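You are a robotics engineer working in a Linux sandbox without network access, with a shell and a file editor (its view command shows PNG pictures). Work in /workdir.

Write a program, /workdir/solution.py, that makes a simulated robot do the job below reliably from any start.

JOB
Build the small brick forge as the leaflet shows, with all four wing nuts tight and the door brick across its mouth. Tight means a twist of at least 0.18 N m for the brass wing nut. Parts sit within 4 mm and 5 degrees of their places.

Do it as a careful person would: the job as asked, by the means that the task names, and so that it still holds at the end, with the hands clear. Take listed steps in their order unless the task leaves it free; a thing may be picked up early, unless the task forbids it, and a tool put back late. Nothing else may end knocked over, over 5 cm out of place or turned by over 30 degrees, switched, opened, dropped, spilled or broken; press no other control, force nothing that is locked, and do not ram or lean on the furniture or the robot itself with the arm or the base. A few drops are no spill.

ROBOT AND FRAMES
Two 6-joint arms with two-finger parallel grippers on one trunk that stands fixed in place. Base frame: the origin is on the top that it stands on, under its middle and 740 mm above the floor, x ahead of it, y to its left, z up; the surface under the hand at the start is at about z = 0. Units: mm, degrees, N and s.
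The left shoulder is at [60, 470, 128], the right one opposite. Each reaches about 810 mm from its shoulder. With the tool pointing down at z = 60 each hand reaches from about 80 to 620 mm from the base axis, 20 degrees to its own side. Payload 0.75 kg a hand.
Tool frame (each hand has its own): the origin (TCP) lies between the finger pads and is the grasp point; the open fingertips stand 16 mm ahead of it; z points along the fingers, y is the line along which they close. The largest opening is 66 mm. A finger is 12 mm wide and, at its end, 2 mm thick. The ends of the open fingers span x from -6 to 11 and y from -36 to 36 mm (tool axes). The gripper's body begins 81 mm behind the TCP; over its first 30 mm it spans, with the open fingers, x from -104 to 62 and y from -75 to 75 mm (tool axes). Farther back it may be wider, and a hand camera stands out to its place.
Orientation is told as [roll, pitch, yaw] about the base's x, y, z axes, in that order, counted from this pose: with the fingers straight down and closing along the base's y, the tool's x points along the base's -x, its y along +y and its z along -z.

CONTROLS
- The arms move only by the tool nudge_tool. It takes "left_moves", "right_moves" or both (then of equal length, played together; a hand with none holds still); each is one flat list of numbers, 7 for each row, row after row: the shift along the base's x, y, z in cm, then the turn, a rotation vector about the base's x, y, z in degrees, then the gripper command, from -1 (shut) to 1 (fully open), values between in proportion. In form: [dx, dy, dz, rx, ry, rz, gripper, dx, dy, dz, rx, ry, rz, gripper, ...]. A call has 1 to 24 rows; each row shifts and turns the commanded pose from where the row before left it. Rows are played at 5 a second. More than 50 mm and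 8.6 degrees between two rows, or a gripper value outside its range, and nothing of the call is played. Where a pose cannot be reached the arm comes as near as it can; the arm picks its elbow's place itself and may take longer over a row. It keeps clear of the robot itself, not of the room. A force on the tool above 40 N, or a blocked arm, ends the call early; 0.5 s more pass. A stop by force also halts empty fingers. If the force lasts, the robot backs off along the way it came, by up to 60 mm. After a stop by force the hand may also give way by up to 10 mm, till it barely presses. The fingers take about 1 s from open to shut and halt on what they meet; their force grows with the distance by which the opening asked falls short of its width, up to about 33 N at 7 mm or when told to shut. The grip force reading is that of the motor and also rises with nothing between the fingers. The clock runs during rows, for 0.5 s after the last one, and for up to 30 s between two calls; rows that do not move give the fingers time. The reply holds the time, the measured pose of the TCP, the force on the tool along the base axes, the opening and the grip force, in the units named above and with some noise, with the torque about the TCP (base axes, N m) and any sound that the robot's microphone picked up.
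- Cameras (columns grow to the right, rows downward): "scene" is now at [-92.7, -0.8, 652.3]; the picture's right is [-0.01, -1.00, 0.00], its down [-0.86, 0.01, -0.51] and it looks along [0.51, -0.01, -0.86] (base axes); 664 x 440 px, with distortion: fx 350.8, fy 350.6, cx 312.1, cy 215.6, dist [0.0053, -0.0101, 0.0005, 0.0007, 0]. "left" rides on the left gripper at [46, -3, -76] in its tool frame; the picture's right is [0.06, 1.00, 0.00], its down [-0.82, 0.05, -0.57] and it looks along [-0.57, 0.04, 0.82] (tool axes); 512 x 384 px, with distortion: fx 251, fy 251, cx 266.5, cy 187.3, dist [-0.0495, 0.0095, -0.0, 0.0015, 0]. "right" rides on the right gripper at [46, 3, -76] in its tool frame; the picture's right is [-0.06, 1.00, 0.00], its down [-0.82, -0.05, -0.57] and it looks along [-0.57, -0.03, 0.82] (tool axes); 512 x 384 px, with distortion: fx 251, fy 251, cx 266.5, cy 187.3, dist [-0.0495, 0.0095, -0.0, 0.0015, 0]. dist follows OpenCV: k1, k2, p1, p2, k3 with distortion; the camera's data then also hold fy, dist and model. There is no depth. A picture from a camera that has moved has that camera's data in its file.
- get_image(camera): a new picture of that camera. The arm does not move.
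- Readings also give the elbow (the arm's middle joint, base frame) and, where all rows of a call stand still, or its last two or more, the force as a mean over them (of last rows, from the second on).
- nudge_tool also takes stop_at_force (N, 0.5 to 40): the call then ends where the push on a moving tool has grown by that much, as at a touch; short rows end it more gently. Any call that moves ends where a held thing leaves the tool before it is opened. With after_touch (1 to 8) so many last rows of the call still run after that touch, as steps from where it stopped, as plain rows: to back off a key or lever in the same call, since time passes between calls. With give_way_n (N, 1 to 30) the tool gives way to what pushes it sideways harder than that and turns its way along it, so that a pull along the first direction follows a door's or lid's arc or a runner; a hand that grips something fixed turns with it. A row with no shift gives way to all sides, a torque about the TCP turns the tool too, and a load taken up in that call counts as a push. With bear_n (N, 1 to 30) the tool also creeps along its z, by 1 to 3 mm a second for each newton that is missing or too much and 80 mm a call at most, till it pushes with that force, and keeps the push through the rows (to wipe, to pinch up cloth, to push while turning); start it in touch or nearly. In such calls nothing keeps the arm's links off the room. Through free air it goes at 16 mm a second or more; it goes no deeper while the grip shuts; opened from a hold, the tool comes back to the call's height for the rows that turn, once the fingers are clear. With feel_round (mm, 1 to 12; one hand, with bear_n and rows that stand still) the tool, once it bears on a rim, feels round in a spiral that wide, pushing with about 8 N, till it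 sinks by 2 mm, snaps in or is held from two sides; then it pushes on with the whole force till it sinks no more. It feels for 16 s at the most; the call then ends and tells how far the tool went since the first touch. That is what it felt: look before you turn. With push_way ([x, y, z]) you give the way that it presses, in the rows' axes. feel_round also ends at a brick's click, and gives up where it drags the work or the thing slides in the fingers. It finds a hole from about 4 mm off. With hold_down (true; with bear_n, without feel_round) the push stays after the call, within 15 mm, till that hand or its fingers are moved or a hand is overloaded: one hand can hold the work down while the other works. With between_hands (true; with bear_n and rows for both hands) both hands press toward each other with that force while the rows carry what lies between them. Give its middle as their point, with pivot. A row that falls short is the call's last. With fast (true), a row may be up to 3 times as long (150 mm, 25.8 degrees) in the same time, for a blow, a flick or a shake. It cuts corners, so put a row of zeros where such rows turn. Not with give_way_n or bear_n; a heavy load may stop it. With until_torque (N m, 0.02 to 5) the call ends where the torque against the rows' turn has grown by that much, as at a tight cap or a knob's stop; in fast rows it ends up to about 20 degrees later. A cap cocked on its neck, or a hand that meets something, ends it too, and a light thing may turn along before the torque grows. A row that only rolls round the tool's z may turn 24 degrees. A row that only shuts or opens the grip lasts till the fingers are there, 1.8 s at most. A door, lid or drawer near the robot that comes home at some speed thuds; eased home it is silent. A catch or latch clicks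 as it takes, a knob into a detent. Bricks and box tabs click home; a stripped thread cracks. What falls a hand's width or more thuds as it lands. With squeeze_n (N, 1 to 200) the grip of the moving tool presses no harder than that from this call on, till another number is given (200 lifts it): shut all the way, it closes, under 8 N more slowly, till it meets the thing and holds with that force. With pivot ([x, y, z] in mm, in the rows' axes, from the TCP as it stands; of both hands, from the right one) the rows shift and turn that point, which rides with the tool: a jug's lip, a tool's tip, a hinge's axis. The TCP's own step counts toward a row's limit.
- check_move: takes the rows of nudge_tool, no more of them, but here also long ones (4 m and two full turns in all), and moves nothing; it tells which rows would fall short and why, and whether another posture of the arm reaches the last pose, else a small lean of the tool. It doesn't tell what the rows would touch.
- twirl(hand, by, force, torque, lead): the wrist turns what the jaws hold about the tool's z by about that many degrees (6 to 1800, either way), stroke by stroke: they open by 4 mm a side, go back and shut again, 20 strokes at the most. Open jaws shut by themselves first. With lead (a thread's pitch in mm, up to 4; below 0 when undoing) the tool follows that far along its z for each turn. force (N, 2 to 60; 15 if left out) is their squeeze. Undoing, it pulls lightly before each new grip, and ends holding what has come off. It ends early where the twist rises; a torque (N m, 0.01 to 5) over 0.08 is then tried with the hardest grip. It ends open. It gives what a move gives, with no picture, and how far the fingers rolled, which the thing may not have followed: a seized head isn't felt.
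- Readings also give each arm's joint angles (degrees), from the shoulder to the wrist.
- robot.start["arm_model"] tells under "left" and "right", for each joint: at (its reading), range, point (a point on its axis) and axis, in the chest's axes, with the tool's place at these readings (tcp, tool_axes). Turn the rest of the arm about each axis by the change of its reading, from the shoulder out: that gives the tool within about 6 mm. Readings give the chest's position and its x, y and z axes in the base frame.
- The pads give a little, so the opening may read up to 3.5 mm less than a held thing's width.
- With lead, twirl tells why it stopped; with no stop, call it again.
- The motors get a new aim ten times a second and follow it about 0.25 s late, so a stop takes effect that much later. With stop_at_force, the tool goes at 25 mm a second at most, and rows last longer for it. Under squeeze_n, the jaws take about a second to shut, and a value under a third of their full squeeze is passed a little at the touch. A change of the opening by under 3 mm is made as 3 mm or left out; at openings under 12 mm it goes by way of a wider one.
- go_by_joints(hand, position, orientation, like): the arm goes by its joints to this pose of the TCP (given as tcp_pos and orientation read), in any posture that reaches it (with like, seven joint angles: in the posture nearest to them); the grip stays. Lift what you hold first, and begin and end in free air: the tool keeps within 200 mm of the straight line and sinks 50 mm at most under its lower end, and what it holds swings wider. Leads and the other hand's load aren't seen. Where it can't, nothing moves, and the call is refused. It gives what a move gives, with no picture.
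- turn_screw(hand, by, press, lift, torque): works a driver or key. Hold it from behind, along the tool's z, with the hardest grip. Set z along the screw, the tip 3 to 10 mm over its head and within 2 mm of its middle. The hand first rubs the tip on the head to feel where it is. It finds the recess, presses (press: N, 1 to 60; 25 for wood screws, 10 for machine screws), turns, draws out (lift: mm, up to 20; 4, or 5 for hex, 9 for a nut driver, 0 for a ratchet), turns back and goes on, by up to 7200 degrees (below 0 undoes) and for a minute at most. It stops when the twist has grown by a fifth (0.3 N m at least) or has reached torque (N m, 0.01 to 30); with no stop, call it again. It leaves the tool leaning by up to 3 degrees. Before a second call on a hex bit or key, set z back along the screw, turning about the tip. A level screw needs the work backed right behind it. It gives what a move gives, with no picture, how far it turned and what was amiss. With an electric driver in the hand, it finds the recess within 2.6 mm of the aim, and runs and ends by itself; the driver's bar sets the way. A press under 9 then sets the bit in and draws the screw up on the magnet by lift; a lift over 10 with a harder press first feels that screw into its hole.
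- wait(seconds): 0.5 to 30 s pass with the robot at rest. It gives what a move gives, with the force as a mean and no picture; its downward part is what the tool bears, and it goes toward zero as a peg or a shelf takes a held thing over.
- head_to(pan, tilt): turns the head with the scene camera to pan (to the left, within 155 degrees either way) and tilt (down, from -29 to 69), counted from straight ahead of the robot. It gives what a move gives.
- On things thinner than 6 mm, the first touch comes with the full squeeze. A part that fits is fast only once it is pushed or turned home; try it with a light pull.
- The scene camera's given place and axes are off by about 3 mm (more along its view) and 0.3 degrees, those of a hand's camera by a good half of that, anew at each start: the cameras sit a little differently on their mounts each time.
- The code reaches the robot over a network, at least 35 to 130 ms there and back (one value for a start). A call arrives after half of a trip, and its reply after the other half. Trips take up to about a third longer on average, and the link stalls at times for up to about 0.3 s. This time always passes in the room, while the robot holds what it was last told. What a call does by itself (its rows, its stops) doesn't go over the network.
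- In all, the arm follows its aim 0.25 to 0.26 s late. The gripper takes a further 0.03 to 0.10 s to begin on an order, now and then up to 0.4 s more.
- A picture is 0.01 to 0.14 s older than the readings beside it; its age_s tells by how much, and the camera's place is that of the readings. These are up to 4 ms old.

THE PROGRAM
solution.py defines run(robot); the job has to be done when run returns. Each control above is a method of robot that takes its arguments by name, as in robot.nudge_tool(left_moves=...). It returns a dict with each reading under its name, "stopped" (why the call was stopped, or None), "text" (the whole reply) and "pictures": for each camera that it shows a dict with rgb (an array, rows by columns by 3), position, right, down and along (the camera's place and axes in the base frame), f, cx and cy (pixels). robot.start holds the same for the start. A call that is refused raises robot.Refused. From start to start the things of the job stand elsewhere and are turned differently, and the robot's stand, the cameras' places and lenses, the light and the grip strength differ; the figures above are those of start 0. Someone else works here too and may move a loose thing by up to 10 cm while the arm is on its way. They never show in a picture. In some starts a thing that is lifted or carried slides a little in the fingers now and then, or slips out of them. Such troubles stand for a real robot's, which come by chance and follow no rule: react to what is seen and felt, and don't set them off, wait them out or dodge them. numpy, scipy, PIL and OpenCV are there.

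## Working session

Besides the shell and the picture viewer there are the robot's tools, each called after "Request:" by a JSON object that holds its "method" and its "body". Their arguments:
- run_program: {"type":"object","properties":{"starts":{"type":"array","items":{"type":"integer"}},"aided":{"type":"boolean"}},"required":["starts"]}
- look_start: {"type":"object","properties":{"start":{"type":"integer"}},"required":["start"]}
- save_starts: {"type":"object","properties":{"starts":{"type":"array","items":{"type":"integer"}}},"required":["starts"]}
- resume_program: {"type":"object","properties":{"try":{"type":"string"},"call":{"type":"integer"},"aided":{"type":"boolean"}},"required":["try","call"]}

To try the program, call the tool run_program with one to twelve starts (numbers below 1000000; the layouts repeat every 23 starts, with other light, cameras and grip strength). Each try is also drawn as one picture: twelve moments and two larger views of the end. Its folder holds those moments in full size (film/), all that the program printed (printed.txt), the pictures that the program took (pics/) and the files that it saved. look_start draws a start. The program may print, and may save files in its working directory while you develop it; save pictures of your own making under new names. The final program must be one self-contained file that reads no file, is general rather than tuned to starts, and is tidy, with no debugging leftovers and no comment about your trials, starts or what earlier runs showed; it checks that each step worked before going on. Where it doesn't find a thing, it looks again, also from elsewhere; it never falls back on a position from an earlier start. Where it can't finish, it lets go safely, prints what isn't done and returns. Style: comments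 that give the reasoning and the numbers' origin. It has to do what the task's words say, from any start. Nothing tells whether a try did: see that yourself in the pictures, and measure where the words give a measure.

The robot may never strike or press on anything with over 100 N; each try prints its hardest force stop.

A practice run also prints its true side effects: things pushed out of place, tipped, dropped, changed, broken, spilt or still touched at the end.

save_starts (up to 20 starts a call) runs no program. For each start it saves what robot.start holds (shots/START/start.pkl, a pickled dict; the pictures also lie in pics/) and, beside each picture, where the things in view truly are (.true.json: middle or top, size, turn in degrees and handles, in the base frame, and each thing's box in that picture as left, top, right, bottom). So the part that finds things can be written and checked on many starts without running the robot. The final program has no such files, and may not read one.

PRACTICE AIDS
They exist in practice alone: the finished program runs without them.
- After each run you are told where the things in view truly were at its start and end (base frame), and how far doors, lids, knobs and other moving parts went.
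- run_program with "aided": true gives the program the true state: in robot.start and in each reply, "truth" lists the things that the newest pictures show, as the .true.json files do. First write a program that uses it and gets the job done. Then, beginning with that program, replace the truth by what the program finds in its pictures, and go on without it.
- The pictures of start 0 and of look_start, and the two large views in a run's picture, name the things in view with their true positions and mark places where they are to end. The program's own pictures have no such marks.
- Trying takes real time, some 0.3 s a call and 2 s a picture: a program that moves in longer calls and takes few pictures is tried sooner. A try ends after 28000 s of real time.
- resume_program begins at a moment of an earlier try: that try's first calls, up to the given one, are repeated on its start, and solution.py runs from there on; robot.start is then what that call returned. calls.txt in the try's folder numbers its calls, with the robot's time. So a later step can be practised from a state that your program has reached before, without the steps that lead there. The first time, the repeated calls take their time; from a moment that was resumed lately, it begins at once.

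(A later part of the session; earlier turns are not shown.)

```bash
cd /workdir; cat src/30_picture.py src/40_arm.py
```

```text
# ---------------------------------------------------------------------------
# Pictures: the lens model, and finding the edges of known shapes.
# ---------------------------------------------------------------------------


class Picture:
    def __init__(self, data):
        self.rgb = np.asarray(data["rgb"])
        self.height, self.width = self.rgb.shape[:2]
        self.f = np.array([data["f"], data.get("fy", data["f"])], float)
        self.centre = np.array([data["cx"], data["cy"]], float)
        self.dist = np.asarray(data.get("dist", np.zeros(5)), float)
        u, _, v = np.linalg.svd(np.array([data["right"], data["down"], data["along"]], float).T)
        self.told = pose(data["position"], u @ v)
        # Edges are sought in the root of the brightness and in two colour differences, which are
        # weighted up: a shaded brick is as dark as the table, but greyer.
        root = np.sqrt(self.rgb.astype(np.float32) + 6)
        mix = np.array([[1 / 3, 1 / 3, 1 / 3], [0.8, 0, -0.8], [-0.6, 1.2, -0.6]], np.float32)
        self.tones = cv2.GaussianBlur(root @ mix.T, (0, 0), 0.6)
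        self.maps = {}
        self.colours = {}
        self.robot = np.zeros((self.height, self.width), np.uint8)  # 1 where the robot is in the way

    def project(self, Q):
        """The pixels of points given in the camera's frame."""
        k1, k2, p1, p2, k3 = self.dist
        depth = np.maximum(Q[..., 2], 1.0)
        x, y = np.clip(Q[..., 0] / depth, -2, 2), np.clip(Q[..., 1] / depth, -2, 2)
        r2 = x * x + y * y
        gain = 1 + r2 * (k1 + r2 * (k2 + r2 * k3))
        u = x * gain + 2 * p1 * x * y + p2 * (r2 + 2 * x * x)
        v = y * gain + p1 * (r2 + 2 * y * y) + 2 * p2 * x * y
        return np.stack([u, v], -1) * self.f + self.centre

    def slopes(self, Q):
        """How the pixels of these points change with them: N x 2 x 3."""
        here = self.project(Q)
        return np.stack([(self.project(Q + 0.05 * e) - here) / 0.05 for e in np.eye(3)], -1)

    def rays(self, pixels):
        K = np.array([[self.f[0], 0, self.centre[0]], [0, self.f[1], self.centre[1]], [0, 0, 1]])
        flat_points = cv2.undistortPoints(np.asarray(pixels, float).reshape(-1, 1, 2), K, self.dist)[:, 0]
        return np.c_[flat_points, np.ones(len(flat_points))]

    def inside(self, pixels, border=3):
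        return ((pixels >= border) & (pixels <= np.array([self.width, self.height]) - 1 - border)).all(-1)

    def sample(self, image, pixels):
        pixels = pixels.astype(np.float32)
        return cv2.remap(image, pixels[..., 0], pixels[..., 1], cv2.INTER_LINEAR, borderMode=cv2.BORDER_REPLICATE)

    def pick(self, image, pixels, *layer):
        """The values of the nearest pixels; 0 outside the picture."""
        u = np.clip(pixels[..., 0] + 0.5, 0, self.width - 1).astype(int)
        v = np.clip(pixels[..., 1] + 0.5, 0, self.height - 1).astype(int)
        return image[(*layer, v, u)] * self.inside(pixels, 0)

    def clear(self, pixels):
        return self.inside(pixels) & (self.pick(self.robot, pixels) == 0)

    def paint(self, mask, Q, rim=0, value=1):
        """Marks the outline of a convex body, given by its corners in the camera's frame."""
        if Q[:, 2].max() > 20:
            hull = cv2.convexHull(np.round(self.project(Q)).astype(np.int32))
            cv2.fillConvexPoly(mask, hull, value)
            cv2.polylines(mask, [hull], True, value, 2 * rim + 1)

    def sort_colours(self, table_pixels):
        """Evidence (0 to 1) for each colour, judged against the table, which takes out the camera's cast."""
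        logs = np.log(cv2.GaussianBlur(self.rgb.astype(np.float32), (0, 0), 0.8) + 8)
        red, green, blue = logs.transpose(2, 0, 1)
        tints = np.dstack([red - blue, green - (red + blue) / 2, green])
        table = np.stack([self.pick(tints[..., i], table_pixels) for i in range(3)], 1)
        if len(table) > 20:
            tints -= np.median(table[table[:, 0] >= np.percentile(table[:, 0], 75) - 0.15], 0)
        else:
            tints -= [0.46, 0.07, 4.65]  # the table under ordinary light
        warm, yellow, light = tints.transpose(2, 0, 1)
        # Against the table, bricks and steel are 0.2 to 0.4 less warm, the red bricks 0.2 warmer
        # and 0.03 less yellow, brass 0.1 to 0.3 yellower; the table itself scatters by 0.04 and 0.01.
        grey = np.clip((-warm - 0.08) / 0.1, 0, 1)
        brass = np.clip((yellow - 0.045) / 0.05, 0, 1)
        reddish = np.clip((warm - 3 * yellow - 0.1) / 0.12, 0, 1) * (1 - brass) * (warm > 0)
        glint = np.clip((light - 0.4) / 0.2, 0, 1) * (cv2.dilate(brass, np.ones((7, 7))) > 0.9)
        self.colours = {"grey": grey, "red": reddish, "brass": np.maximum(brass, glint),
                        "dark": grey * np.clip((0.5 - light) / 0.4, 0, 1),
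                        "wood": np.clip((yellow - 0.005) / 0.02, 0, 1) * (1 - brass) * np.clip((light + 0.3) / 0.3, 0, 1)}

    def find_edges(self, pixels, normals, reach):
        """For each point the offset along its normal to the likeliest edge, and that edge's strength."""
        steps = np.arange(-math.ceil(reach) - 1.5, math.ceil(reach) + 2, 0.5)
        line = pixels[:, None] + steps[None, :, None] * normals[:, None]
        sideways = normals[:, None, ::-1] * [1, -1]
        profile = sum(self.sample(self.tones, line + s * sideways) for s in (-1, 0, 1)) / 3
        slope = norm(profile[:, 2:] - profile[:, :-2], axis=2)
        left, middle, right = slope[:, :-2], slope[:, 1:-1], slope[:, 2:]
        steps = steps[2:-2]
        peak = (middle >= left) & (middle > right)
        merit = peak * np.minimum(middle, 1.0) * np.exp(-0.5 * (steps / (0.7 * reach)) ** 2)
        rows, best = np.arange(len(pixels)), merit.argmax(1)
        a, b, c = left[rows, best], middle[rows, best], right[rows, best]
        fine = np.clip(0.25 * (c - a) / np.maximum(2 * b - a - c, 1e-6), -0.25, 0.25)
        return steps[best] + fine, b * peak[rows, best]

    def edge_maps(self, blur):
        """Eight maps, one for each direction, of how near a pixel is to an edge across that direction."""
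        if "sharp" not in self.maps:
            gx, gy = (cv2.Sobel(self.tones, cv2.CV_32F, *d) / 8 for d in ((1, 0), (0, 1)))
            xx, yy, xy = (gx * gx).sum(2), (gy * gy).sum(2), (gx * gy).sum(2)
            strength = np.clip((np.sqrt(xx + yy) - 0.12) / 0.45, 0, 1)
            double = np.arctan2(2 * xy, xx - yy)
            self.maps["sharp"] = [strength * np.maximum(np.cos(double - k * math.pi / 4), 0) ** 2 for k in range(8)]
        if blur not in self.maps:
            size = 2 * round(0.7 * blur) + 1
            disc = cv2.getStructuringElement(cv2.MORPH_ELLIPSE, (size, size))
            self.maps[blur] = np.array([cv2.GaussianBlur(cv2.dilate(m.astype(np.float32), disc), (0, 0), 0.6 * blur)
                                        for m in self.maps["sharp"]])
        return self.maps[blur]

    def edge_support(self, pixels, normals, blur):
        """Edge evidence (0 to 1) at pixels (... x N x 2) for edges with these normals."""
        way = np.round(np.arctan2(normals[..., 1], normals[..., 0]) / (math.pi / 8)).astype(int) % 8
        return self.pick(self.edge_maps(blur), pixels, way)

    def outline(self, shape, poses, rows):
        """Pixels and normals of a shape's edge points, for one pose in the camera's frame or many."""
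        R = np.swapaxes(poses[..., :3, :3], -1, -2)
        Q, D = shape.points[rows] @ R + poses[..., None, :3, 3], shape.tangents[rows] @ R
        along = unit(D[..., :2] * Q[..., 2:] - Q[..., :2] * D[..., 2:])
        return self.project(Q), along[..., ::-1] * [1, -1], Q
# ---------------------------------------------------------------------------
# An arm: its chain, its errors, its bulk, and moving it in spite of the joints' friction.
# Joint angles are in degrees and turn the same way for both arms.
# ---------------------------------------------------------------------------

# Link sizes as arm_model gives them.
UPPER_ARM, FOREARM, HAND = np.array([59.55, 0, 300.0]), 300.0, 199.7
# The joints' ranges less some room for corrections. The elbow is straight at 11.2 degrees; the
# wrist stays bent one way, so that each pose has one posture and no path meets a singularity.
LOW = np.array([-150, -95, 19, -165, 18, -168.0])
HIGH = np.array([150, 67, 168, 165, 122, 168.0])
# On the way the elbow stays bent by this much: the rows' errors of a few mm must not stretch the arm.
BENT = 36.0
# A joint stops within about this of where its friction should stop it.
SCATTER = np.array([0.06, 0.18, 0.12, 0.06, 0.07, 0.07])
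OPEN = 66.0
TIPS = 16 * Z  # the point between the fingertips, in the tool's frame
UNTURNED = np.diag([-1.0, 1, -1])  # the tool's axes at orientation [0, 0, 0]
# The two edges of a finger that outline it for the hand's camera, from its pad, in the tool's axes.
FINGER_EDGES = (((-0.06, -0.75, 16.27), (-28.12, 6.71, -65.53)), ((7.1, 2.65, 20.24), (17.44, 24.49, -31.09)))


def chain(q):
    """The tool's pose from the shoulder, and each joint's axis and a point on it."""
    a = np.asarray(q) * DEG
    turret = rot(Z * a[0])
    elbow = turret @ rot(Y * a[1]) @ UPPER_ARM
    forearm = turret @ rot(Y * (a[1] + a[2] - math.pi / 2))
    wrist = elbow + FOREARM * forearm[:, 0]
    fork = forearm @ rot(X * a[3]) @ rot(Y * a[4])
    tool = pose(wrist + HAND * fork[:, 0], fork @ rot(X * a[5]) @ rot(Y * math.pi / 2))
    axes = np.array([Z, turret[:, 1], turret[:, 1], forearm[:, 0], fork[:, 1], fork[:, 0]])
    return tool, axes, np.array([0 * Z, 0 * Z, elbow, wrist, wrist, wrist])


def aim_for(q, ways=0):
    """The aims that just move the joints on from q in these ways (1, -1, or 0 to rest). Weight pulls
    a joint off its aim, and friction holds it within a band; at the shoulder both grow with the reach."""
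    out = norm(chain(q)[2][3, :2]) / 500
    return q + [0, -1.1 * out, -0.45, 0, 0, 0] + ways * np.array([0.17, 0.35 + 0.45 * out, 0.42, 0.15, 0.24, 0.2])


def solve_chain(T):
    """The angles that bring the tool to a pose given from the shoulder; a straight arm if it is too far."""
    wrist = T[:3, 3] - HAND * T[:3, 2]
    upper, crook = norm(UPPER_ARM), math.atan2(UPPER_ARM[0], UPPER_ARM[2])
    bend = math.acos(min(1, max(-1, (wrist @ wrist - upper ** 2 - FOREARM ** 2) / (2 * upper * FOREARM))))
    swing = math.atan2(wrist[1], wrist[0])
    lean = (math.atan2(math.hypot(wrist[0], wrist[1]), wrist[2]) - crook
            - math.atan2(FOREARM * math.sin(bend), upper + FOREARM * math.cos(bend)))
    M = (rot(Z * swing) @ rot(Y * (lean + bend + crook - math.pi / 2))).T @ T[:3, :3] @ rot(-Y * math.pi / 2)
    return np.array([swing, lean, bend + crook, math.atan2(M[1, 0], -M[2, 0]),
                     math.acos(min(1, max(-1, M[0, 0]))), math.atan2(M[0, 1], M[0, 2])]) / DEG


@functools.lru_cache(None)
def gripper(width):
    """The rail, racks, camera, bracket, motor and fingers in the tool's frame, measured on pictures of a hand."""
    bracket = [[(x, -y, front), (x, y, front), (x, y, back), (x, -y, back)]
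               for x, y, front, back in ((-32, 76, -81, -112), (-110, 29, -100, -150))]
    solids = [box((-32, 32), (-76, 76), (-112, -81), 9), box((-18, 18), (-32, 32), (-81, -72), 9),
              box((32, 63), (-20, 20), (-110, -76), 9), Solid(*bracket, 10), box((-36, 36), (-46, 46), (-190, -112), 15)]
    for s in (1, -1):
        def ring(x, y, z):
            return [(a * x, s * (width / 2 + b), z) for a, b in ((-1, y[0]), (1, y[0]), (1, y[1]), (-1, y[1]))]
        solids += [Solid(ring(6, (0, 2.5), 16), ring(30, (3, 26), -52)), Solid(ring(30, (3, 26), -52), ring(30, (3, 36), -81), 9)]
    return Shape(solids)


def finger_outlines(width):
    """Convex clouds, in the tool's frame, that cover what the hand's camera sees of the fingers."""
    blade = [(6.7, -0.7, 16.8), (-4.5, -0.7, 16), (6.7, 2.5, 16.8), (12.5, 4, -31), (13.5, 27, -33), (-30, 5, -54), (-30, 40, -60)]
    knuckle = [(x, y, z) for x, z in ((17, -40), (28, -48), (28, -60), (18, -62)) for y in (4, 19)]
    root = [(x, y, z) for x, z in ((19, -58), (-30, -54), (-30, -72), (19, -70)) for y in (4.5, 28)]
    return [(np.array(cloud) + Y * width / 2) * [1, s, 1] for cloud in (blade, knuckle, root) for s in (1, -1)]


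def find_mount(picture, mount, width, random):
    """Where a hand's camera truly sits, from the outline of its own fingers, and how much of that outline fits."""
    sides = [(np.array(edge) + Y * width / 2) * [1, s, 1] for edge in FINGER_EDGES for s in (1, -1)]
    edges = types.SimpleNamespace(points=np.vstack([a + np.linspace(0.05, 0.85, 20)[:, None] * (b - a) for a, b in sides]),
                                  tangents=np.repeat([unit(b - a) for a, b in sides], 20, axis=0))
    for mm, blur in ((2.2, 6), (0.8, 3), (0.4, 1.5)):
        mounts = twisted_many(mount, random.normal(size=(2000, 6)) * [mm, mm, mm, 0, 0, 0])
        pixels, normals, _ = picture.outline(edges, np.linalg.inv(mounts), slice(None))
        mount = mounts[picture.edge_support(pixels, normals, blur).mean(1).argmax()]
    for reach in (3, 2, 1.5):
        pixels, normals, Q = picture.outline(edges, inv(mount), slice(None))
        offsets, strengths = picture.find_edges(pixels, normals, reach)
        weights = np.clip((strengths - 0.15) / 0.4, 0, 1) / (1 + (offsets / (0.25 * reach)) ** 2) ** 2
        A = -np.einsum("ni,nij->nj", normals, picture.slopes(Q)) @ mount[:3, :3].T
        mount = pose(np.linalg.solve(A.T @ (A * weights[:, None]) + np.eye(3), A.T @ (weights * offsets))) @ mount
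    return mount, np.sort((weights > 0.2).reshape(4, -1).mean(1))[1]


class Trouble(Exception):
    """A step did not come off as planned."""


class Missing(Trouble):
    """A part is nowhere to be seen."""


class Arm:
    ERRORS = 18  # joint offsets, the shoulder's twist, and a twist of the tool that fades as the arm moves on

    def __init__(self, robot, side):
        self.robot, self.side = robot, side
        self.shoulder = np.array([60.0, 470.0 if side == "left" else -470.0, 128.0])
        self.offsets, self.mounting, self.drift = np.zeros(6), np.zeros(6), np.zeros(6)
        self.at = None  # where these errors lie in the world's state
        self.read(robot.start)
        self.forget_aim()
        self.opening = OPEN
        self.load, self.grip = None, None

    def forget_aim(self):
        """Rows only shift the robot's commanded pose, which is never told. It is guessed, as joint angles."""
        self.aim, self.aim_spread = aim_for(self.q), np.diag((4 * SCATTER) ** 2)

    def read(self, reply):
        R = Rotation.from_euler("xyz", reply[self.side + "_orientation"], degrees=True).as_matrix()
        self.told = pose(reply[self.side + "_tcp_pos"], R @ UNTURNED)
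        self.q = solve_chain(pose(-self.shoulder) @ self.told)
        self.width = reply[self.side + "_width"]
        self.reply = reply

    def root(self):
        return twisted(pose(self.shoulder), self.mounting)

    def tool_at(self, q):
        """Where the tool truly is when the joints read q."""
        return twisted(self.root() @ chain(q + self.offsets)[0], self.drift)

    @property
    def T(self):
        return self.tool_at(self.q)

    def angles_for(self, T):
        return solve_chain(inv(self.root()) @ twisted(T, -self.drift)) - self.offsets

    def reach(self, T):
        """The readings at which the tool is truly at T, or None where it cannot get there."""
        q = self.angles_for(T)
        return q if (q > LOW).all() and (q < HIGH).all() and q[2] + self.offsets[2] > LOW[2] - 4 else None

    def joint_twists(self, q):
        """The tool's twist about the origin for one degree of each joint."""
        _, axes, points = chain(q + self.offsets)
        root = self.root()
        axes = axes @ root[:3, :3].T
        return np.vstack([np.cross(move(root, points), axes).T, axes.T]) * DEG

    def slopes(self, size):
        J = np.zeros((6, size))
        J[:, self.at] = np.hstack([self.joint_twists(self.q), lever(self.shoulder), lever(self.T[:3, 3])])
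        return J

    def correct(self, step):
        self.offsets, self.mounting, self.drift = np.split(np.r_[self.offsets, self.mounting, self.drift] + step, 3)

    def balls(self, q):
        """The middles of balls of 45 mm radius that cover the upper arm, forearm and wrist."""
        tool, _, points = chain(q)
        elbow, wrist = points[2], points[3]
        return self.shoulder + np.vstack([np.linspace(0.4 * elbow, elbow, 4), np.linspace(elbow, wrist, 8)[1:],
                                          wrist + 45 * tool[:3, 2]])

    def call(self, name, **arguments):
        reply = getattr(self.robot, name)(**arguments)
        self.read(reply)
        return reply

    def play(self, aims, pace=40.0, rests=1, **options):
        """Takes the joints' aim through a list of angles, at most pace mm a row. Returns why it stopped early."""
        rows, here = [], self.aim
        for aim in aims:
            far, angle = np.max([gap(chain(here + (aim - here) * s)[0], chain(here + (aim - here) * (s + 0.1))[0])
                                 for s in (0, 0.45, 0.9)], 0) * 10
            rolling = np.abs(aim - here)[:5].max() < 1e-6
            count = max(1, math.ceil(far / pace), math.ceil(angle / (min(20, pace / 2) if rolling else min(7.8, pace / 3))))
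            poses = [chain(q)[0] for q in np.linspace(here, aim, count + 1)]
            rows += [twist_between(a, b) / [10, 10, 10, DEG, DEG, DEG] for a, b in zip(poses, poses[1:])]
            here = aim
        # Each row is carried out with an error of about 0.5 mm, which stays in the commanded pose.
        wander = np.linalg.inv(lever(-self.tool_at(here)[:3, 3]) @ self.joint_twists(np.maximum(here, LOW - 3)))
        self.aim, self.aim_spread = here, self.aim_spread + len(rows) * wander @ spread(0.5, 0.06) @ wander.T
        rows += [np.zeros(6)] * rests
        for first in range(0, len(rows), 24):
            moves = [float(v) for row in rows[first:first + 24] for v in (*row, 2 * self.opening / OPEN - 1)]
            reply = self.call("nudge_tool", **{self.side + "_moves": moves}, **options)
            if reply["stopped"] or "out of reach" in reply["text"]:
                self.forget_aim()  # the robot goes on from about where the arm is
                return reply["stopped"] or "out of reach"
        return None

    def follow(self, path, pace=40.0, free=True):
        """Leads the joints along a list of angles, each with its aim ahead by its friction."""
        aims, ways = [], np.zeros(6)
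        for last, q in zip([self.q, *path], path):
            before, ways = ways, np.clip((q - last) / 0.04, -1, 1)
            if pace < 20 and np.abs(aim_for(q, ways) - aim_for(q, before)).max() > 0.2:
                aims.append(aim_for(last, ways))
            aims.append(aim_for(q, ways))
        stopped = self.play(aims, pace)
        if stopped:
            raise Trouble(f"the {self.side} arm was stopped: {stopped}")
        if free:
            self.learn_aim(self.q - last, ways, len(path) == 1)

    def learn_aim(self, step, ways, single):
        """A joint that has moved has its aim at the edge of its band; one that stuck has it inside."""
        moved = (np.abs(step) > 0.12) & (single | (step * ways > 0))
        inside = np.clip(self.aim, aim_for(self.q, -0.7), aim_for(self.q, 0.7))
        stuck = ~moved & (np.abs(ways) == 1) & single
        off = np.where(moved, aim_for(self.q, np.sign(step)), inside) - self.aim
        H, S = np.eye(6)[moved | stuck], self.aim_spread
        gain = S @ H.T @ np.linalg.inv(H @ (S + np.diag(0.5 * SCATTER ** 2)) @ H.T)
        self.aim, self.aim_spread = self.aim + gain @ H @ off, S - gain @ H @ S + np.diag(0.3 * SCATTER ** 2)

    def miss(self, goal, point=(0, 0, 0)):
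        """The twist from the tool to a goal, told at a point of the tool's frame."""
        return twist_between(self.T @ pose(point), goal @ pose(point))

    def settle(self, goal, slack, point=(0, 0, 0), tries=8):
        """Brings the tool to a pose. slack is the miss that is just allowed at the point, for each
        part of a twist (mm, degrees). Returns the miss as a multiple of the slack."""
        weights = 1 / (np.asarray(slack, float) * [1, 1, 1, DEG, DEG, DEG])
        for attempt in range(tries + 1):
            miss = weights * self.miss(goal, point)
            # Friction alone reads up to 9 N upward; more than 16 means that the hand rests on something.
            if np.abs(miss).max() < 1 or attempt == tries or self.reply[self.side + "_contact_force"][2] > 16:
                return np.abs(miss).max()
            J = weights[:, None] * lever(-move(self.T, point)) @ self.joint_twists(self.q)
            # Each joint that is moved adds its own scatter, so only those are moved that earn it.
            best, step = np.inf, None
            for chosen in itertools.islice(itertools.product((False, True), repeat=6), 1, None):
                chosen = np.array(chosen)
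                part = np.linalg.lstsq(J[:, chosen], miss, rcond=None)[0]
                cost = ((miss - J[:, chosen] @ part) ** 2).sum() + ((J * SCATTER)[:, chosen] ** 2).sum() + (part ** 2).sum() / 50
                if cost < best:
                    best, step = cost, np.zeros(6)
                    step[chosen] = part
            self.follow([self.q + step])

    def line(self, goal, step=12.0):
        """The angles along a straight line from the tool to a pose."""
        here = self.T
        twist = twist_between(here, goal)
        count = max(1, math.ceil(max(norm(twist[:3]), 200 * norm(twist[3:])) / step))
        return [self.angles_for(twisted(here, twist * (i + 1) / count)) for i in range(count)]

    def arc(self, centre, goal):
        """The angles along a way to a pose that swings round the upright line through a centre."""
        angle = twist_between(self.T, goal)[5] / DEG
        rest = twist_between(self.T, about(centre, -angle) @ goal)
        shares = np.linspace(0, 1, 2 + int(abs(angle) / 10))[1:]
        return [self.angles_for(about(centre, angle * s) @ twisted(self.T, rest * s)) for s in shares]

    def dipped(self, q, depth):
        """The angles after the tool has sunk by a depth with the shoulder's pitch alone. The other
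        joints then stay held by their friction, so this short move adds no sideways scatter."""
        twist = lever(-self.tool_at(q)[:3, 3]) @ self.joint_twists(q)[:, 1]
        return q - np.eye(6)[1] * depth / twist[2]

    def short_of(self, T, depth):
        """The pose from which a dip by this depth ends at T."""
        return self.tool_at(self.dipped(self.angles_for(T), -depth))

    def dip(self, depth, pace=9.0, free=False):
        self.follow([self.dipped(self.q, depth)], pace, free)

    def roll(self, angle, **options):
        """Turns the last joint alone to an angle. Returns why it stopped early."""
        return self.play([np.r_[self.aim[:5], angle]], **options)

    def set_aim(self, aim):
        """Goes to an aim that is told outright, which clears what the rows' errors have added up to."""
        T = pose(self.shoulder) @ chain(aim)[0]
        mirror = [-1, 1, 1, -1, 1, -1] if self.side == "left" else 1
        try:
            stopped = self.call("go_by_joints", hand=self.side, position=T[:3, 3].tolist(), like=np.insert(aim * mirror, 2, 0).tolist(),
                                orientation=Rotation.from_matrix(T[:3, :3] @ UNTURNED).as_euler("xyz", degrees=True).tolist())["stopped"]
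            self.forget_aim()
            self.aim = self.aim if stopped else aim
        except self.robot.Refused:
            stopped = self.play([np.r_[aim[:5], self.aim[5]], aim])
        if stopped:
            raise Trouble(f"the {self.side} arm was stopped: {stopped}")

    def bend_elbow(self):
        """From straight the elbow might bend either way, so the wrist is drawn in with the posture told."""
        if self.reply[self.side + "_joint angles"][3] < LOW[2] - 2:
            inward = unit(self.shoulder - move(self.told, -HAND * Z))
            self.set_aim(aim_for(solve_chain(pose(10 * inward + 5 * Z - self.shoulder) @ self.told)))

    @property
    def twist(self):
        """The torque (N m) with which the hand turns something clockwise."""
        return -self.told[:3, 2] @ self.reply[self.side + "_wrist_torque"]

    def is_empty(self):
        return self.width < self.opening + 3

    def set_opening(self, width):
        self.opening = min(OPEN, max(0.0, width))
        self.play([], rests=2)
```

```bash
cd /workdir; cat src/50_world.py
```

```text
# ---------------------------------------------------------------------------
# What is where. One Kalman filter holds the poses of all things together with the errors of the
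# cameras and arms, so every picture of a known thing also calibrates the arm that took it.
# ---------------------------------------------------------------------------

# The head's post, which leans back, and the feet of the two arms.
FIXTURES = Shape([cone(6, 0, (0, 20), (55, 55), 20), shifted(cone(5, 0, (10, 560), (30, 30)), turn(Y, -13), 20)]
                 + [s for y in (470, -470) for s in (cone(60, y, (0, 20), (112, 112), 20), cone(60, y, (20, 150), (80, 75), 20),
                                                     box((-160, 0), (y - 60, y + 60), (0, 90), 20))])
ARM_DRIFT, HEAD_DRIFT = spread(0.5, 0.1), spread(0.5, 0.05)
ON_TABLE = np.array([1, 1, 0.03, 0.03, 0.03, 1])  # a thing that lies on something is unsure only along it


def on_table(P):
    return (P[..., 0] > -60) & (P[..., 0] < 730) & (np.abs(P[..., 1]) < 690)


class Node:
    """A thing or a camera. Its pose is kept in the frame of what carries it: the table, the base or an arm."""

    def __init__(self, kind=None, local=None, parent=None):
        self.kind, self.local, self.parent = kind, local, parent
        self.shape = kind and kind.shape
        self.at = None
        self.unsure = False  # has to be searched for before its edges can be followed
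        self.doubts = 0  # pictures in a row that should have shown it and did not
        self.sketchy = False  # only its place is known, not how it lies
        self.built_in = False
        self.failures = 0  # tries to put it in its place that came to nothing
        self.merit = 0.0  # how well it fitted when it was found
        self.last_seen = None

    @property
    def T(self):
        return self.local if self.parent is None else self.parent.T @ self.local

    def slopes(self, size):
        """How the pose, as a twist about the origin, changes with the world's state."""
        J = np.zeros((6, size)) if self.parent is None else self.parent.slopes(size)
        J[:, self.at] = lever(self.T[:3, 3], np.eye(3) if self.parent is None else self.parent.T[:3, :3])
        return J

    def correct(self, step):
        if self.local is not None:
            self.local = twisted(self.local, step)


class World:
    def __init__(self, robot):
        self.robot = robot
        self.random = np.random.default_rng(0)
        self.arms = [Arm(robot, side) for side in ("left", "right")]
        self.head = Node(local=np.eye(4))
        self.eyes = {"scene": Node(local=np.eye(4), parent=self.head)}
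        self.eyes.update({arm.side: Node(parent=arm) for arm in self.arms})
        self.last_view = {}
        self.things = [Node(kind) for kind in KINDS for _ in range(kind.count)]
        self.base = self.things[0]
        self.rack = []  # where straps were seen on their rack, which stays behind
        self.nodes = [*self.arms, self.head, *self.eyes.values(), *self.things]
        self.size = 0
        for node in self.nodes:
            node.at = slice(self.size, self.size + getattr(node, "ERRORS", 6))
            self.size = node.at.stop
        self.P = np.zeros((self.size, self.size))
        self.reset(self.eyes["scene"], spread((3, 3, 4), 0.3))
        for arm in self.arms:
            joints = np.diag(np.square([1.5, 0.8, 0.8, 3.0, 1.5, 2.5]))
            self.reset(arm, block_diag(joints, spread(3, (0.35, 0.35, 0)), ARM_DRIFT))
            picture = Picture(robot.start["pictures"][arm.side])
            told = inv(arm.told) @ picture.told
            mount, fit = find_mount(picture, told, arm.width, self.random)
            self.eyes[arm.side].local = mount if fit > 0.5 else told
            self.reset(self.eyes[arm.side], spread(0.4 if fit > 0.5 else 2, 0.18))

    def reset(self, node, covariance):
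        self.P[node.at], self.P[:, node.at] = 0, 0
        self.P[node.at, node.at] = covariance

    def set(self, thing, T, covariance, parent=None):
        """Starts a thing afresh at a pose, which is unsure by a covariance in its parent's axes."""
        thing.parent, thing.local = parent, T if parent is None else inv(parent.T) @ T
        thing.unsure, thing.sketchy, thing.doubts = True, False, 0
        self.reset(thing, covariance)

    def set_down(self, thing, T, mm, degrees, parent=None):
        self.set(thing, T, spread(mm, degrees) * ON_TABLE ** 2, parent)

    def loosen(self, thing, covariance):
        """Allows for a thing having moved a little."""
        self.P[thing.at, thing.at] += covariance
        thing.unsure = True

    def lose(self, thing):
        if thing.local is not None:
            thing.last_seen = thing.T if thing.parent is None else None
        thing.local, thing.parent, thing.built_in = None, None, False

    def known(self, kind=None):
        return [t for t in self.things if t.local is not None and kind in (None, t.kind)]

    def correct(self, step):
        for node in self.nodes:
            node.correct(step[node.at])

    def take(self, camera):
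        """A new picture, with the robot masked out and the colours sorted."""
        picture = Picture(self.robot.get_image(camera=camera)["pictures"][camera])
        picture.eye = eye = self.eyes[camera]
        far, angle = gap(self.last_view.get(camera, np.eye(4)), picture.told)
        self.last_view[camera] = picture.told
        if camera == "scene":
            self.recall(picture)
        else:
            # What the arm's model leaves unexplained holds for about a hand's length of travel.
            arm, kept = eye.parent, math.exp(-(far + 3 * angle) / 200)
            arm.drift = arm.drift * kept
            at = slice(arm.at.stop - 6, arm.at.stop)
            self.P[at] *= kept
            self.P[:, at] *= kept
            self.P[at, at] += (1 - kept ** 2) * ARM_DRIFT
        into = inv(eye.T)
        for arm in self.arms:
            if arm is eye.parent:
                for cloud in finger_outlines(arm.width):
                    picture.paint(picture.robot, move(inv(eye.local), cloud), 4)
                if arm.load and arm.load.kind is NUT:  # its wing tips show in front of the fingers
                    picture.paint(picture.robot, move(into @ arm.load.T, NUT.shape.corners), 7, 0)
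                continue
            hull = 44 * unit(np.array(list(itertools.product((1, 0, -1), repeat=3))))
            bodies = [ball + hull for ball in arm.balls(arm.q)] + [move(arm.T, s.corners) for s in gripper(OPEN).solids]
            for corners in bodies:
                if move(into, corners)[:, 2].min() > 20:
                    picture.paint(picture.robot, move(into, corners), 3)
        grid = np.mgrid[4:picture.width:12, 4:picture.height:12].reshape(2, -1).T.astype(float)
        table = self.on_plane(picture, grid, 0)
        bare = on_table(table) & picture.clear(grid)
        picture.sort_colours(grid[bare & (picture.pick(self.covered(picture), grid) == 0)])
        return picture

    def recall(self, picture):
        """Puts the head where it was for one of its pictures."""
        self.head.local = picture.told
        self.reset(self.head, HEAD_DRIFT)

    def on_plane(self, picture, pixels, z):
        T = picture.eye.T
        rays = picture.rays(pixels) @ T[:3, :3].T
        return T[:3, 3] + rays * ((z - T[2, 3]) / np.minimum(rays[:, 2], -1e-3))[:, None]

    def covered(self, picture):
        """A mask of the pixels that known things account for."""
        mask, into = np.zeros_like(picture.robot), inv(picture.eye.T)
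        for shape, T in [(FIXTURES, np.eye(4))] + [(t.shape, t.T) for t in self.known()]:
            for solid in shape.solids:
                Q = move(into @ T, solid.corners)
                if Q[:, 2].min() > 5:
                    picture.paint(mask, Q, 1)
        return mask

    def showing(self, picture, placed):
        """For each (shape, pose), the edge points that the picture should show, thinned to about 3 px apart."""
        camera, found = picture.eye.T, []
        for shape, T in placed:
            rows = np.flatnonzero(shape.facing(move(inv(T), camera[:3, 3])))
            Q = move(inv(camera) @ T, shape.points[rows])
            pixels = picture.project(Q)
            good = picture.clear(pixels) & (Q[:, 2] > 20)
            _, firsts = np.unique(pixels[good] // 3 @ [1, 1000], return_index=True)
            found.append(rows[good][np.sort(firsts)])
        points = np.vstack([move(T, shape.points[rows]) for (shape, T), rows in zip(placed, found)])
        hidden = np.zeros(len(points), bool)
        sight = unit(points - camera[:3, 3])
        for shape, T in [(FIXTURES, np.eye(4))] + [(t.shape, t.T) for t in self.known()] + placed[:len(placed) == 1]:
            middle = move(T, shape.middle) - camera[:3, 3]
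            near = np.flatnonzero((middle @ middle - (sight @ middle) ** 2 < shape.radius ** 2) & ~hidden)
            eye, local = move(inv(T), camera[:3, 3]), move(inv(T), points[near])
            for solid in shape.solids if len(near) else ():
                hidden[near] |= solid.hides(eye, local, 0.7)
        return [rows[~h] for rows, h in zip(found, np.split(hidden, np.cumsum([len(rows) for rows in found])))]

    def support(self, picture, shape, T, rows):
        """The share of these edge points at which the picture has an edge, within a pixel or the 0.55 mm
        to which the shapes are known."""
        pixels, normals, Q = picture.outline(shape, inv(picture.eye.T) @ T, rows)
        near = np.clip(0.55 * picture.f[0] / Q[:, 2], 1.1, 2.5)
        offsets, strengths = picture.find_edges(pixels, normals, near.max() + 0.4)
        return float(((np.abs(offsets) < near) & (strengths > 0.2)).mean())

    def score(self, picture, kind, poses, rows, blur):
        """How well a kind of thing fits the picture at each of many poses: by its edges, and a little by its colour."""
        poses = inv(picture.eye.T) @ poses
        pixels, normals, _ = picture.outline(kind.shape, poses, rows)
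        eyes = -np.einsum("nji,nj->ni", poses[:, :3, :3], poses[:, :3, 3])
        shown = kind.shape.facing(eyes, rows) & picture.clear(pixels)
        edges = (picture.edge_support(pixels, normals, blur) * shown).sum(1) / (shown.sum(1) + 0.1 * len(rows))
        return edges + 0.4 * self.tint(picture, kind, poses)

    def tint(self, picture, kind, poses, alone=False):
        """The share of a thing's core that has its colour, for poses in the camera's frame.
        For a thing that lies alone, that colour counts against it where it runs on past the ends."""
        def share(colour, points):
            pixels = picture.project(move_many(poses, points))
            clear = picture.clear(pixels)
            return (picture.pick(picture.colours[colour], pixels) * clear).sum(-1) / (clear.sum(-1) + 0.5)
        best = np.max([share(*mark) for mark in [(kind.colour, kind.core), *kind.marks]], 0)
        return best - (0.8 * share(kind.colour, kind.beyond) if alone else 0)

    def search(self, picture, placed, centre, covariance, pixels, count):
        """The twist about a centre, drawn from a covariance, that best lays some (kind, pose, rows) on the
        picture. Rounds of guesses close in on it while the edges are sharpened from a blur of so many pixels."""
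        root = np.linalg.cholesky(covariance + 1e-12 * np.eye(6))
        total = sum(len(rows) for _, _, rows in placed)
        placed = [(kind, T, rows[::math.ceil(total / (70 + 20 * len(placed)))]) for kind, T, rows in placed]
        guesses = np.vstack([np.zeros(6), self.random.normal(size=(count, 6))])
        for blur in [b for b in (10, 6, 6, 3, 3) if b <= max(3, 0.7 * pixels)] + [1.5, 1.5]:
            moves = twisted_many(pose(centre), guesses @ root.T) @ pose(-centre)
            scores = sum(len(rows) * self.score(picture, kind, moves @ T, rows, blur) for kind, T, rows in placed)
            scores = scores / sum(len(rows) for _, _, rows in placed) - 0.003 * (guesses ** 2).sum(1)
            best = guesses[np.argsort(-scores)[:max(8, count // 60)]]
            jitter = self.random.multivariate_normal(np.zeros(6), 0.4 * np.cov(best.T) + 1e-4 * np.eye(6), max(60, count // 4))
            guesses = np.vstack([best, best[self.random.integers(0, len(best), len(jitter))] + jitter])
        return root @ best[0]

    def fit(self, picture, things):
        """Corrects the state from the edges of these things. Returns the support of each that was in view."""
        eye = picture.eye
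        rows = dict(zip(things, self.showing(picture, [(t.shape, t.T) for t in things]))) if things else {}
        things = sorted((t for t in things if len(rows[t]) >= 12), key=lambda t: -len(rows[t]))
        if not things:
            return {}
        total = np.zeros(self.size)
        # How unsure the best seen thing is against the camera tells whether a search has to come first.
        lead = things[0]
        centre = move(lead.T, lead.shape.points[rows[lead]].mean(0))
        J = lever(-centre) @ (lead.slopes(self.size) - eye.slopes(self.size))
        S = J @ self.P @ J.T + spread(0.01, 0.001)
        unsure = math.sqrt(np.trace(S[:3, :3]) + np.trace(S[3:, 3:]) * lead.shape.radius ** 2 / 3)
        pixels = unsure * picture.f[0] / norm(centre - eye.T[:3, 3])
        if pixels > 2.5:
            placed = [(t.kind, t.T, rows[t]) for t in things[:8]]
            total = self.P @ J.T @ np.linalg.solve(S, self.search(picture, placed, centre, S, pixels, 2500 if pixels > 8 else 600))
            self.correct(total)
        supports = {}
        for reach in (4, 3, 2, None, 2, 1.5):
            if reach in (4, None):
                rows = dict(zip(things, self.showing(picture, [(t.shape, t.T) for t in things])))
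                things = [t for t in things if len(rows[t]) >= 12]
            if reach is None:  # things that do not fit are not where they were thought to be
                supports = {t: self.support(picture, t.shape, t.T, rows[t]) for t in things}
                things = [t for t in things if supports[t] > 0.45]
            if not things:
                self.correct(-total)
                return supports
            if reach:
                H, g = self.weigh_edges(picture, things, rows, reach)
                gain = np.eye(self.size) + self.P @ H
                step = np.linalg.solve(gain, self.P @ g - total)
                self.correct(step)
                total = total + step
        self.P = np.linalg.solve(gain, self.P)
        self.P = (self.P + self.P.T) / 2
        for thing in things:
            thing.unsure = False
        return supports

    def weigh_edges(self, picture, things, rows, reach):
        """The normal equations that the edges found within reach pixels give for the state."""
        camera, of_eye = picture.eye.T, picture.eye.slopes(self.size)
        H, g = np.zeros((self.size, self.size)), np.zeros(self.size)
        for thing in things:
            pixels, normals, Q = picture.outline(thing.shape, inv(camera) @ thing.T, rows[thing])
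            offsets, strengths = picture.find_edges(pixels, normals, reach)
            weights = np.clip((strengths - 0.15) / 0.5, 0, 1) / (1 + (offsets / (0.25 * reach)) ** 2) ** 2 / 0.5 ** 2
            points = move(camera, Q)
            centre = points.mean(0)
            pull = np.einsum("ni,nij->nj", normals, picture.slopes(Q)) @ camera[:3, :3].T
            A = np.c_[pull, np.cross(points - centre, pull)]
            own = A.T @ (A * weights[:, None])
            # Shading shifts all edges of a thing alike, by about 0.25 px, however many there are.
            shift = 0.25 * Q[:, 2].mean() / picture.f[0]
            damp = np.linalg.inv(np.eye(6) + own @ spread(shift, shift / thing.shape.radius / DEG))
            J = lever(-centre) @ (thing.slopes(self.size) - of_eye)
            H += J.T @ damp @ own @ J
            g += J.T @ damp @ A.T @ (weights * offsets)
        return H, g

    def look(self, camera):
        """Takes a picture and learns from all known things in it. The picture keeps their supports."""
        picture = self.take(camera)
        here = picture.eye.T[:3, 3]
        # The edges of a thing under 14 px in radius blur into one another; paper and wood are not measured exactly.
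        things = [t for t in self.known() if t.kind not in (LEAFLET, HOLDER) and not t.sketchy
                  and t.shape.radius * picture.f[0] / norm(t.T[:3, 3] - here) > 14]
        unsure = [t for t in things if t.unsure]
        picture.supports = self.fit(picture, [t for t in things if not t.unsure])
        for thing in sorted(unsure, key=lambda t: -t.shape.radius):
            picture.supports.update(self.fit(picture, [thing]))
        for thing, support in picture.supports.items():
            if support > 0.45:
                thing.doubts = 0
            elif support < 0.3 and self.in_view(picture, thing) > 0.5:
                thing.doubts += 1
        return picture

    def in_view(self, picture, thing):
        """The share of a thing that is neither hidden nor outside the picture."""
        camera, points = picture.eye.T, move(thing.T, thing.kind.core)
        seen = picture.clear(picture.project(move(inv(camera), points)))
        for other in self.known():
            for solid in other.shape.solids if other is not thing else ():
                seen &= ~solid.hides(move(inv(other.T), camera[:3, 3]), move(inv(other.T), points), 1)
        return seen.mean()

    def forge(self):
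        """The base and all that has been built onto it."""
        return [thing for thing in self.known() if thing is self.base or thing.built_in]

    def follow_forge(self, picture, circles):
        """A forge that fits a picture poorly may have been pushed. It is sought as a whole, within each
        of some (mm, degrees) in turn, and is moved only where that fits clearly better."""
        things = [thing for thing in self.forge() if thing.kind is not NUT]

        def fitting(supports):
            return np.mean([supports[thing] for thing in things if thing in supports] or [0])
        before = fitting(picture.supports)
        for mm, degrees in circles if before < 0.6 else ():
            covariance, states = self.P.copy(), [dict(vars(node)) for node in self.nodes]
            self.set_down(self.base, self.base.T, mm, degrees)
            supports = self.fit(picture, things)
            if fitting(supports) > max(0.62, before + 0.2):
                picture.supports.update(supports)
                return
            self.P = covariance
            for node, state in zip(self.nodes, states):
                vars(node).update(state)

    def candidates(self, picture, kind, rest, colour, core, free, near, radius):
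        """Places where a thing of this kind may lie in this way, going by one of its colours, each with its merit."""
        v, u = np.nonzero((picture.colours[colour] > 0.6) & free)
        if len(u) < 3:
            return []
        middle = move(rest, core.mean(0))
        spots = self.on_plane(picture, np.c_[u, v][self.random.integers(0, len(u), min(30000, 30 * len(u)))], middle[2])
        spots = spots[(norm(spots[:, :2] - near[:2], axis=1) < radius) & on_table(spots)][:10000]
        twists = np.c_[spots - middle, np.zeros((len(spots), 2)), self.random.uniform(-math.pi, math.pi, len(spots))]
        if not len(spots):
            return []
        if kind is LEAFLET:  # it faces the robot
            twists[:, 5] /= 12
        twists[:, :2] += self.random.normal(size=(len(spots), 2)) * (0.3 * kind.shape.radius if kind is NUT else 1)
        poses = twisted_many(pose(middle), twists) @ pose(-middle) @ rest
        into = inv(picture.eye.T)
        poses = poses[np.argsort(-self.tint(picture, kind, into @ poses, True))[:2500]]
        rows = np.sort(self.random.permutation(len(kind.shape.points))[:450 if kind is BURNER else 110])  # few of a round body's show
        size = kind.shape.radius * picture.f[0] / np.median(norm(spots - picture.eye.T[:3, 3], axis=1))
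        poses = poses[np.argsort(-self.score(picture, kind, poses, rows, 6 if size > 60 else 3))]
        found = []
        while len(poses) and len(found) < 2 * kind.count + 3:
            T, centre = poses[0], move(poses[0], kind.shape.middle)
            apart = np.abs(move(poses[0], kind.shape.corners[:6]) - move_many(poses, kind.shape.corners[:6])).max((1, 2))
            poses = poses[(apart > 0.5 * kind.shape.radius) & ((kind is BASE) | (kind is NUT) | (norm(poses[:, :3, 3] - T[:3, 3], axis=1) > 20))]
            wide = spread(2 + 0.06 * kind.shape.radius, 12 if kind is NUT else 5) * np.array([1, 1, 0, 0, 0, 1])
            facing = np.flatnonzero(kind.shape.facing(move(inv(T), picture.eye.T[:3, 3])))
            twist = self.search(picture, [(kind, T, facing)], centre, wide, 0.12 * size, 240)
            T = twisted(pose(centre), twist) @ pose(-centre) @ T
            found.append((self.merit(picture, kind, T, free), kind, T))
        return found

    def merit(self, picture, kind, T, free):
        """About 0.9 for a thing that is there and in full view, and under 0.5 for a chance fit."""
        rows = self.showing(picture, [(kind.shape, T)])[0]
        seen = inv(picture.eye.T) @ T
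        bare = picture.pick(free, picture.project(move(seen, kind.core))).mean()
        if len(rows) < 12 or bare < 0.45 or not on_table(T[:3, 3]):
            return 0.0
        pixels, normals, _ = picture.outline(kind.shape, seen, rows)
        edges = (self.support(picture, kind.shape, T, rows) + (picture.edge_support(pixels, normals, 1.5) > 0.25).mean()) / 2
        return edges + 0.4 * (self.tint(picture, kind, seen, True) - 1) + 0.3 * (bare - 1)

    def detect(self, picture, kinds, near=(300, 0), radius=800, usual=True, least=0.6):
        """Looks for the missing things of these kinds within a radius of a place, and returns those found."""
        free = (self.covered(picture) | picture.robot) == 0
        options = [option for kind in kinds if len(self.known(kind)) < kind.count
                   for rest in kind.rests[:1 if usual else None] for mark in [(kind.colour, kind.core), *kind.marks]
                   for option in self.candidates(picture, kind, rest, *mark, free, np.array(near), radius)]
        found = []
        for merit, kind, T in sorted(options, key=lambda option: -option[0]):
            missing = [t for t in self.things if t.kind is kind and t.local is None]
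            taken = any(t.shape.distance(move(inv(t.T) @ T, kind.core)).min() < -0.5 for t in self.known())
            if merit > least and missing and not taken:
                missing[0].merit = merit
                self.set_down(missing[0], T, 3, 4)
                found.append(missing[0])
                if kind is STRAP and T[2, 3] > 10:
                    self.rack = self.rack[-1:] + [T]
        for thing in found:
            if thing.kind not in (LEAFLET, HOLDER):
                self.fit(picture, [thing])
        return found

    def spot_nuts(self, picture):
        """From afar a wing nut is just a speck of brass; how it lies is left to a closer look."""
        brass = (picture.colours["brass"] > 0.7) & ((self.covered(picture) | picture.robot) == 0)
        _, labels = cv2.connectedComponents(cv2.dilate(brass.astype(np.uint8), np.ones((3, 3))))
        specks = [np.argwhere((labels == i) & brass)[:, ::-1] for i in range(1, labels.max() + 1)]
        for pixels in sorted(specks, key=lambda s: -len(s)):
            spot = self.on_plane(picture, pixels.mean(0, keepdims=True), 6)[0]
            area = len(pixels) * (norm(spot - picture.eye.T[:3, 3]) / picture.f[0]) ** 2  # 150 to 400 mm2 for a whole nut
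            missing = [t for t in self.things if t.kind is NUT and t.local is None]
            if (missing and 50 < area < 1200 and on_table(spot)
                    and all(norm(t.T[:2, 3] - spot[:2]) > 25 for t in self.known(NUT))):
                self.set_down(missing[0], flat(*spot[:2], 0, 0), 5, 5)
                missing[0].sketchy = True
```

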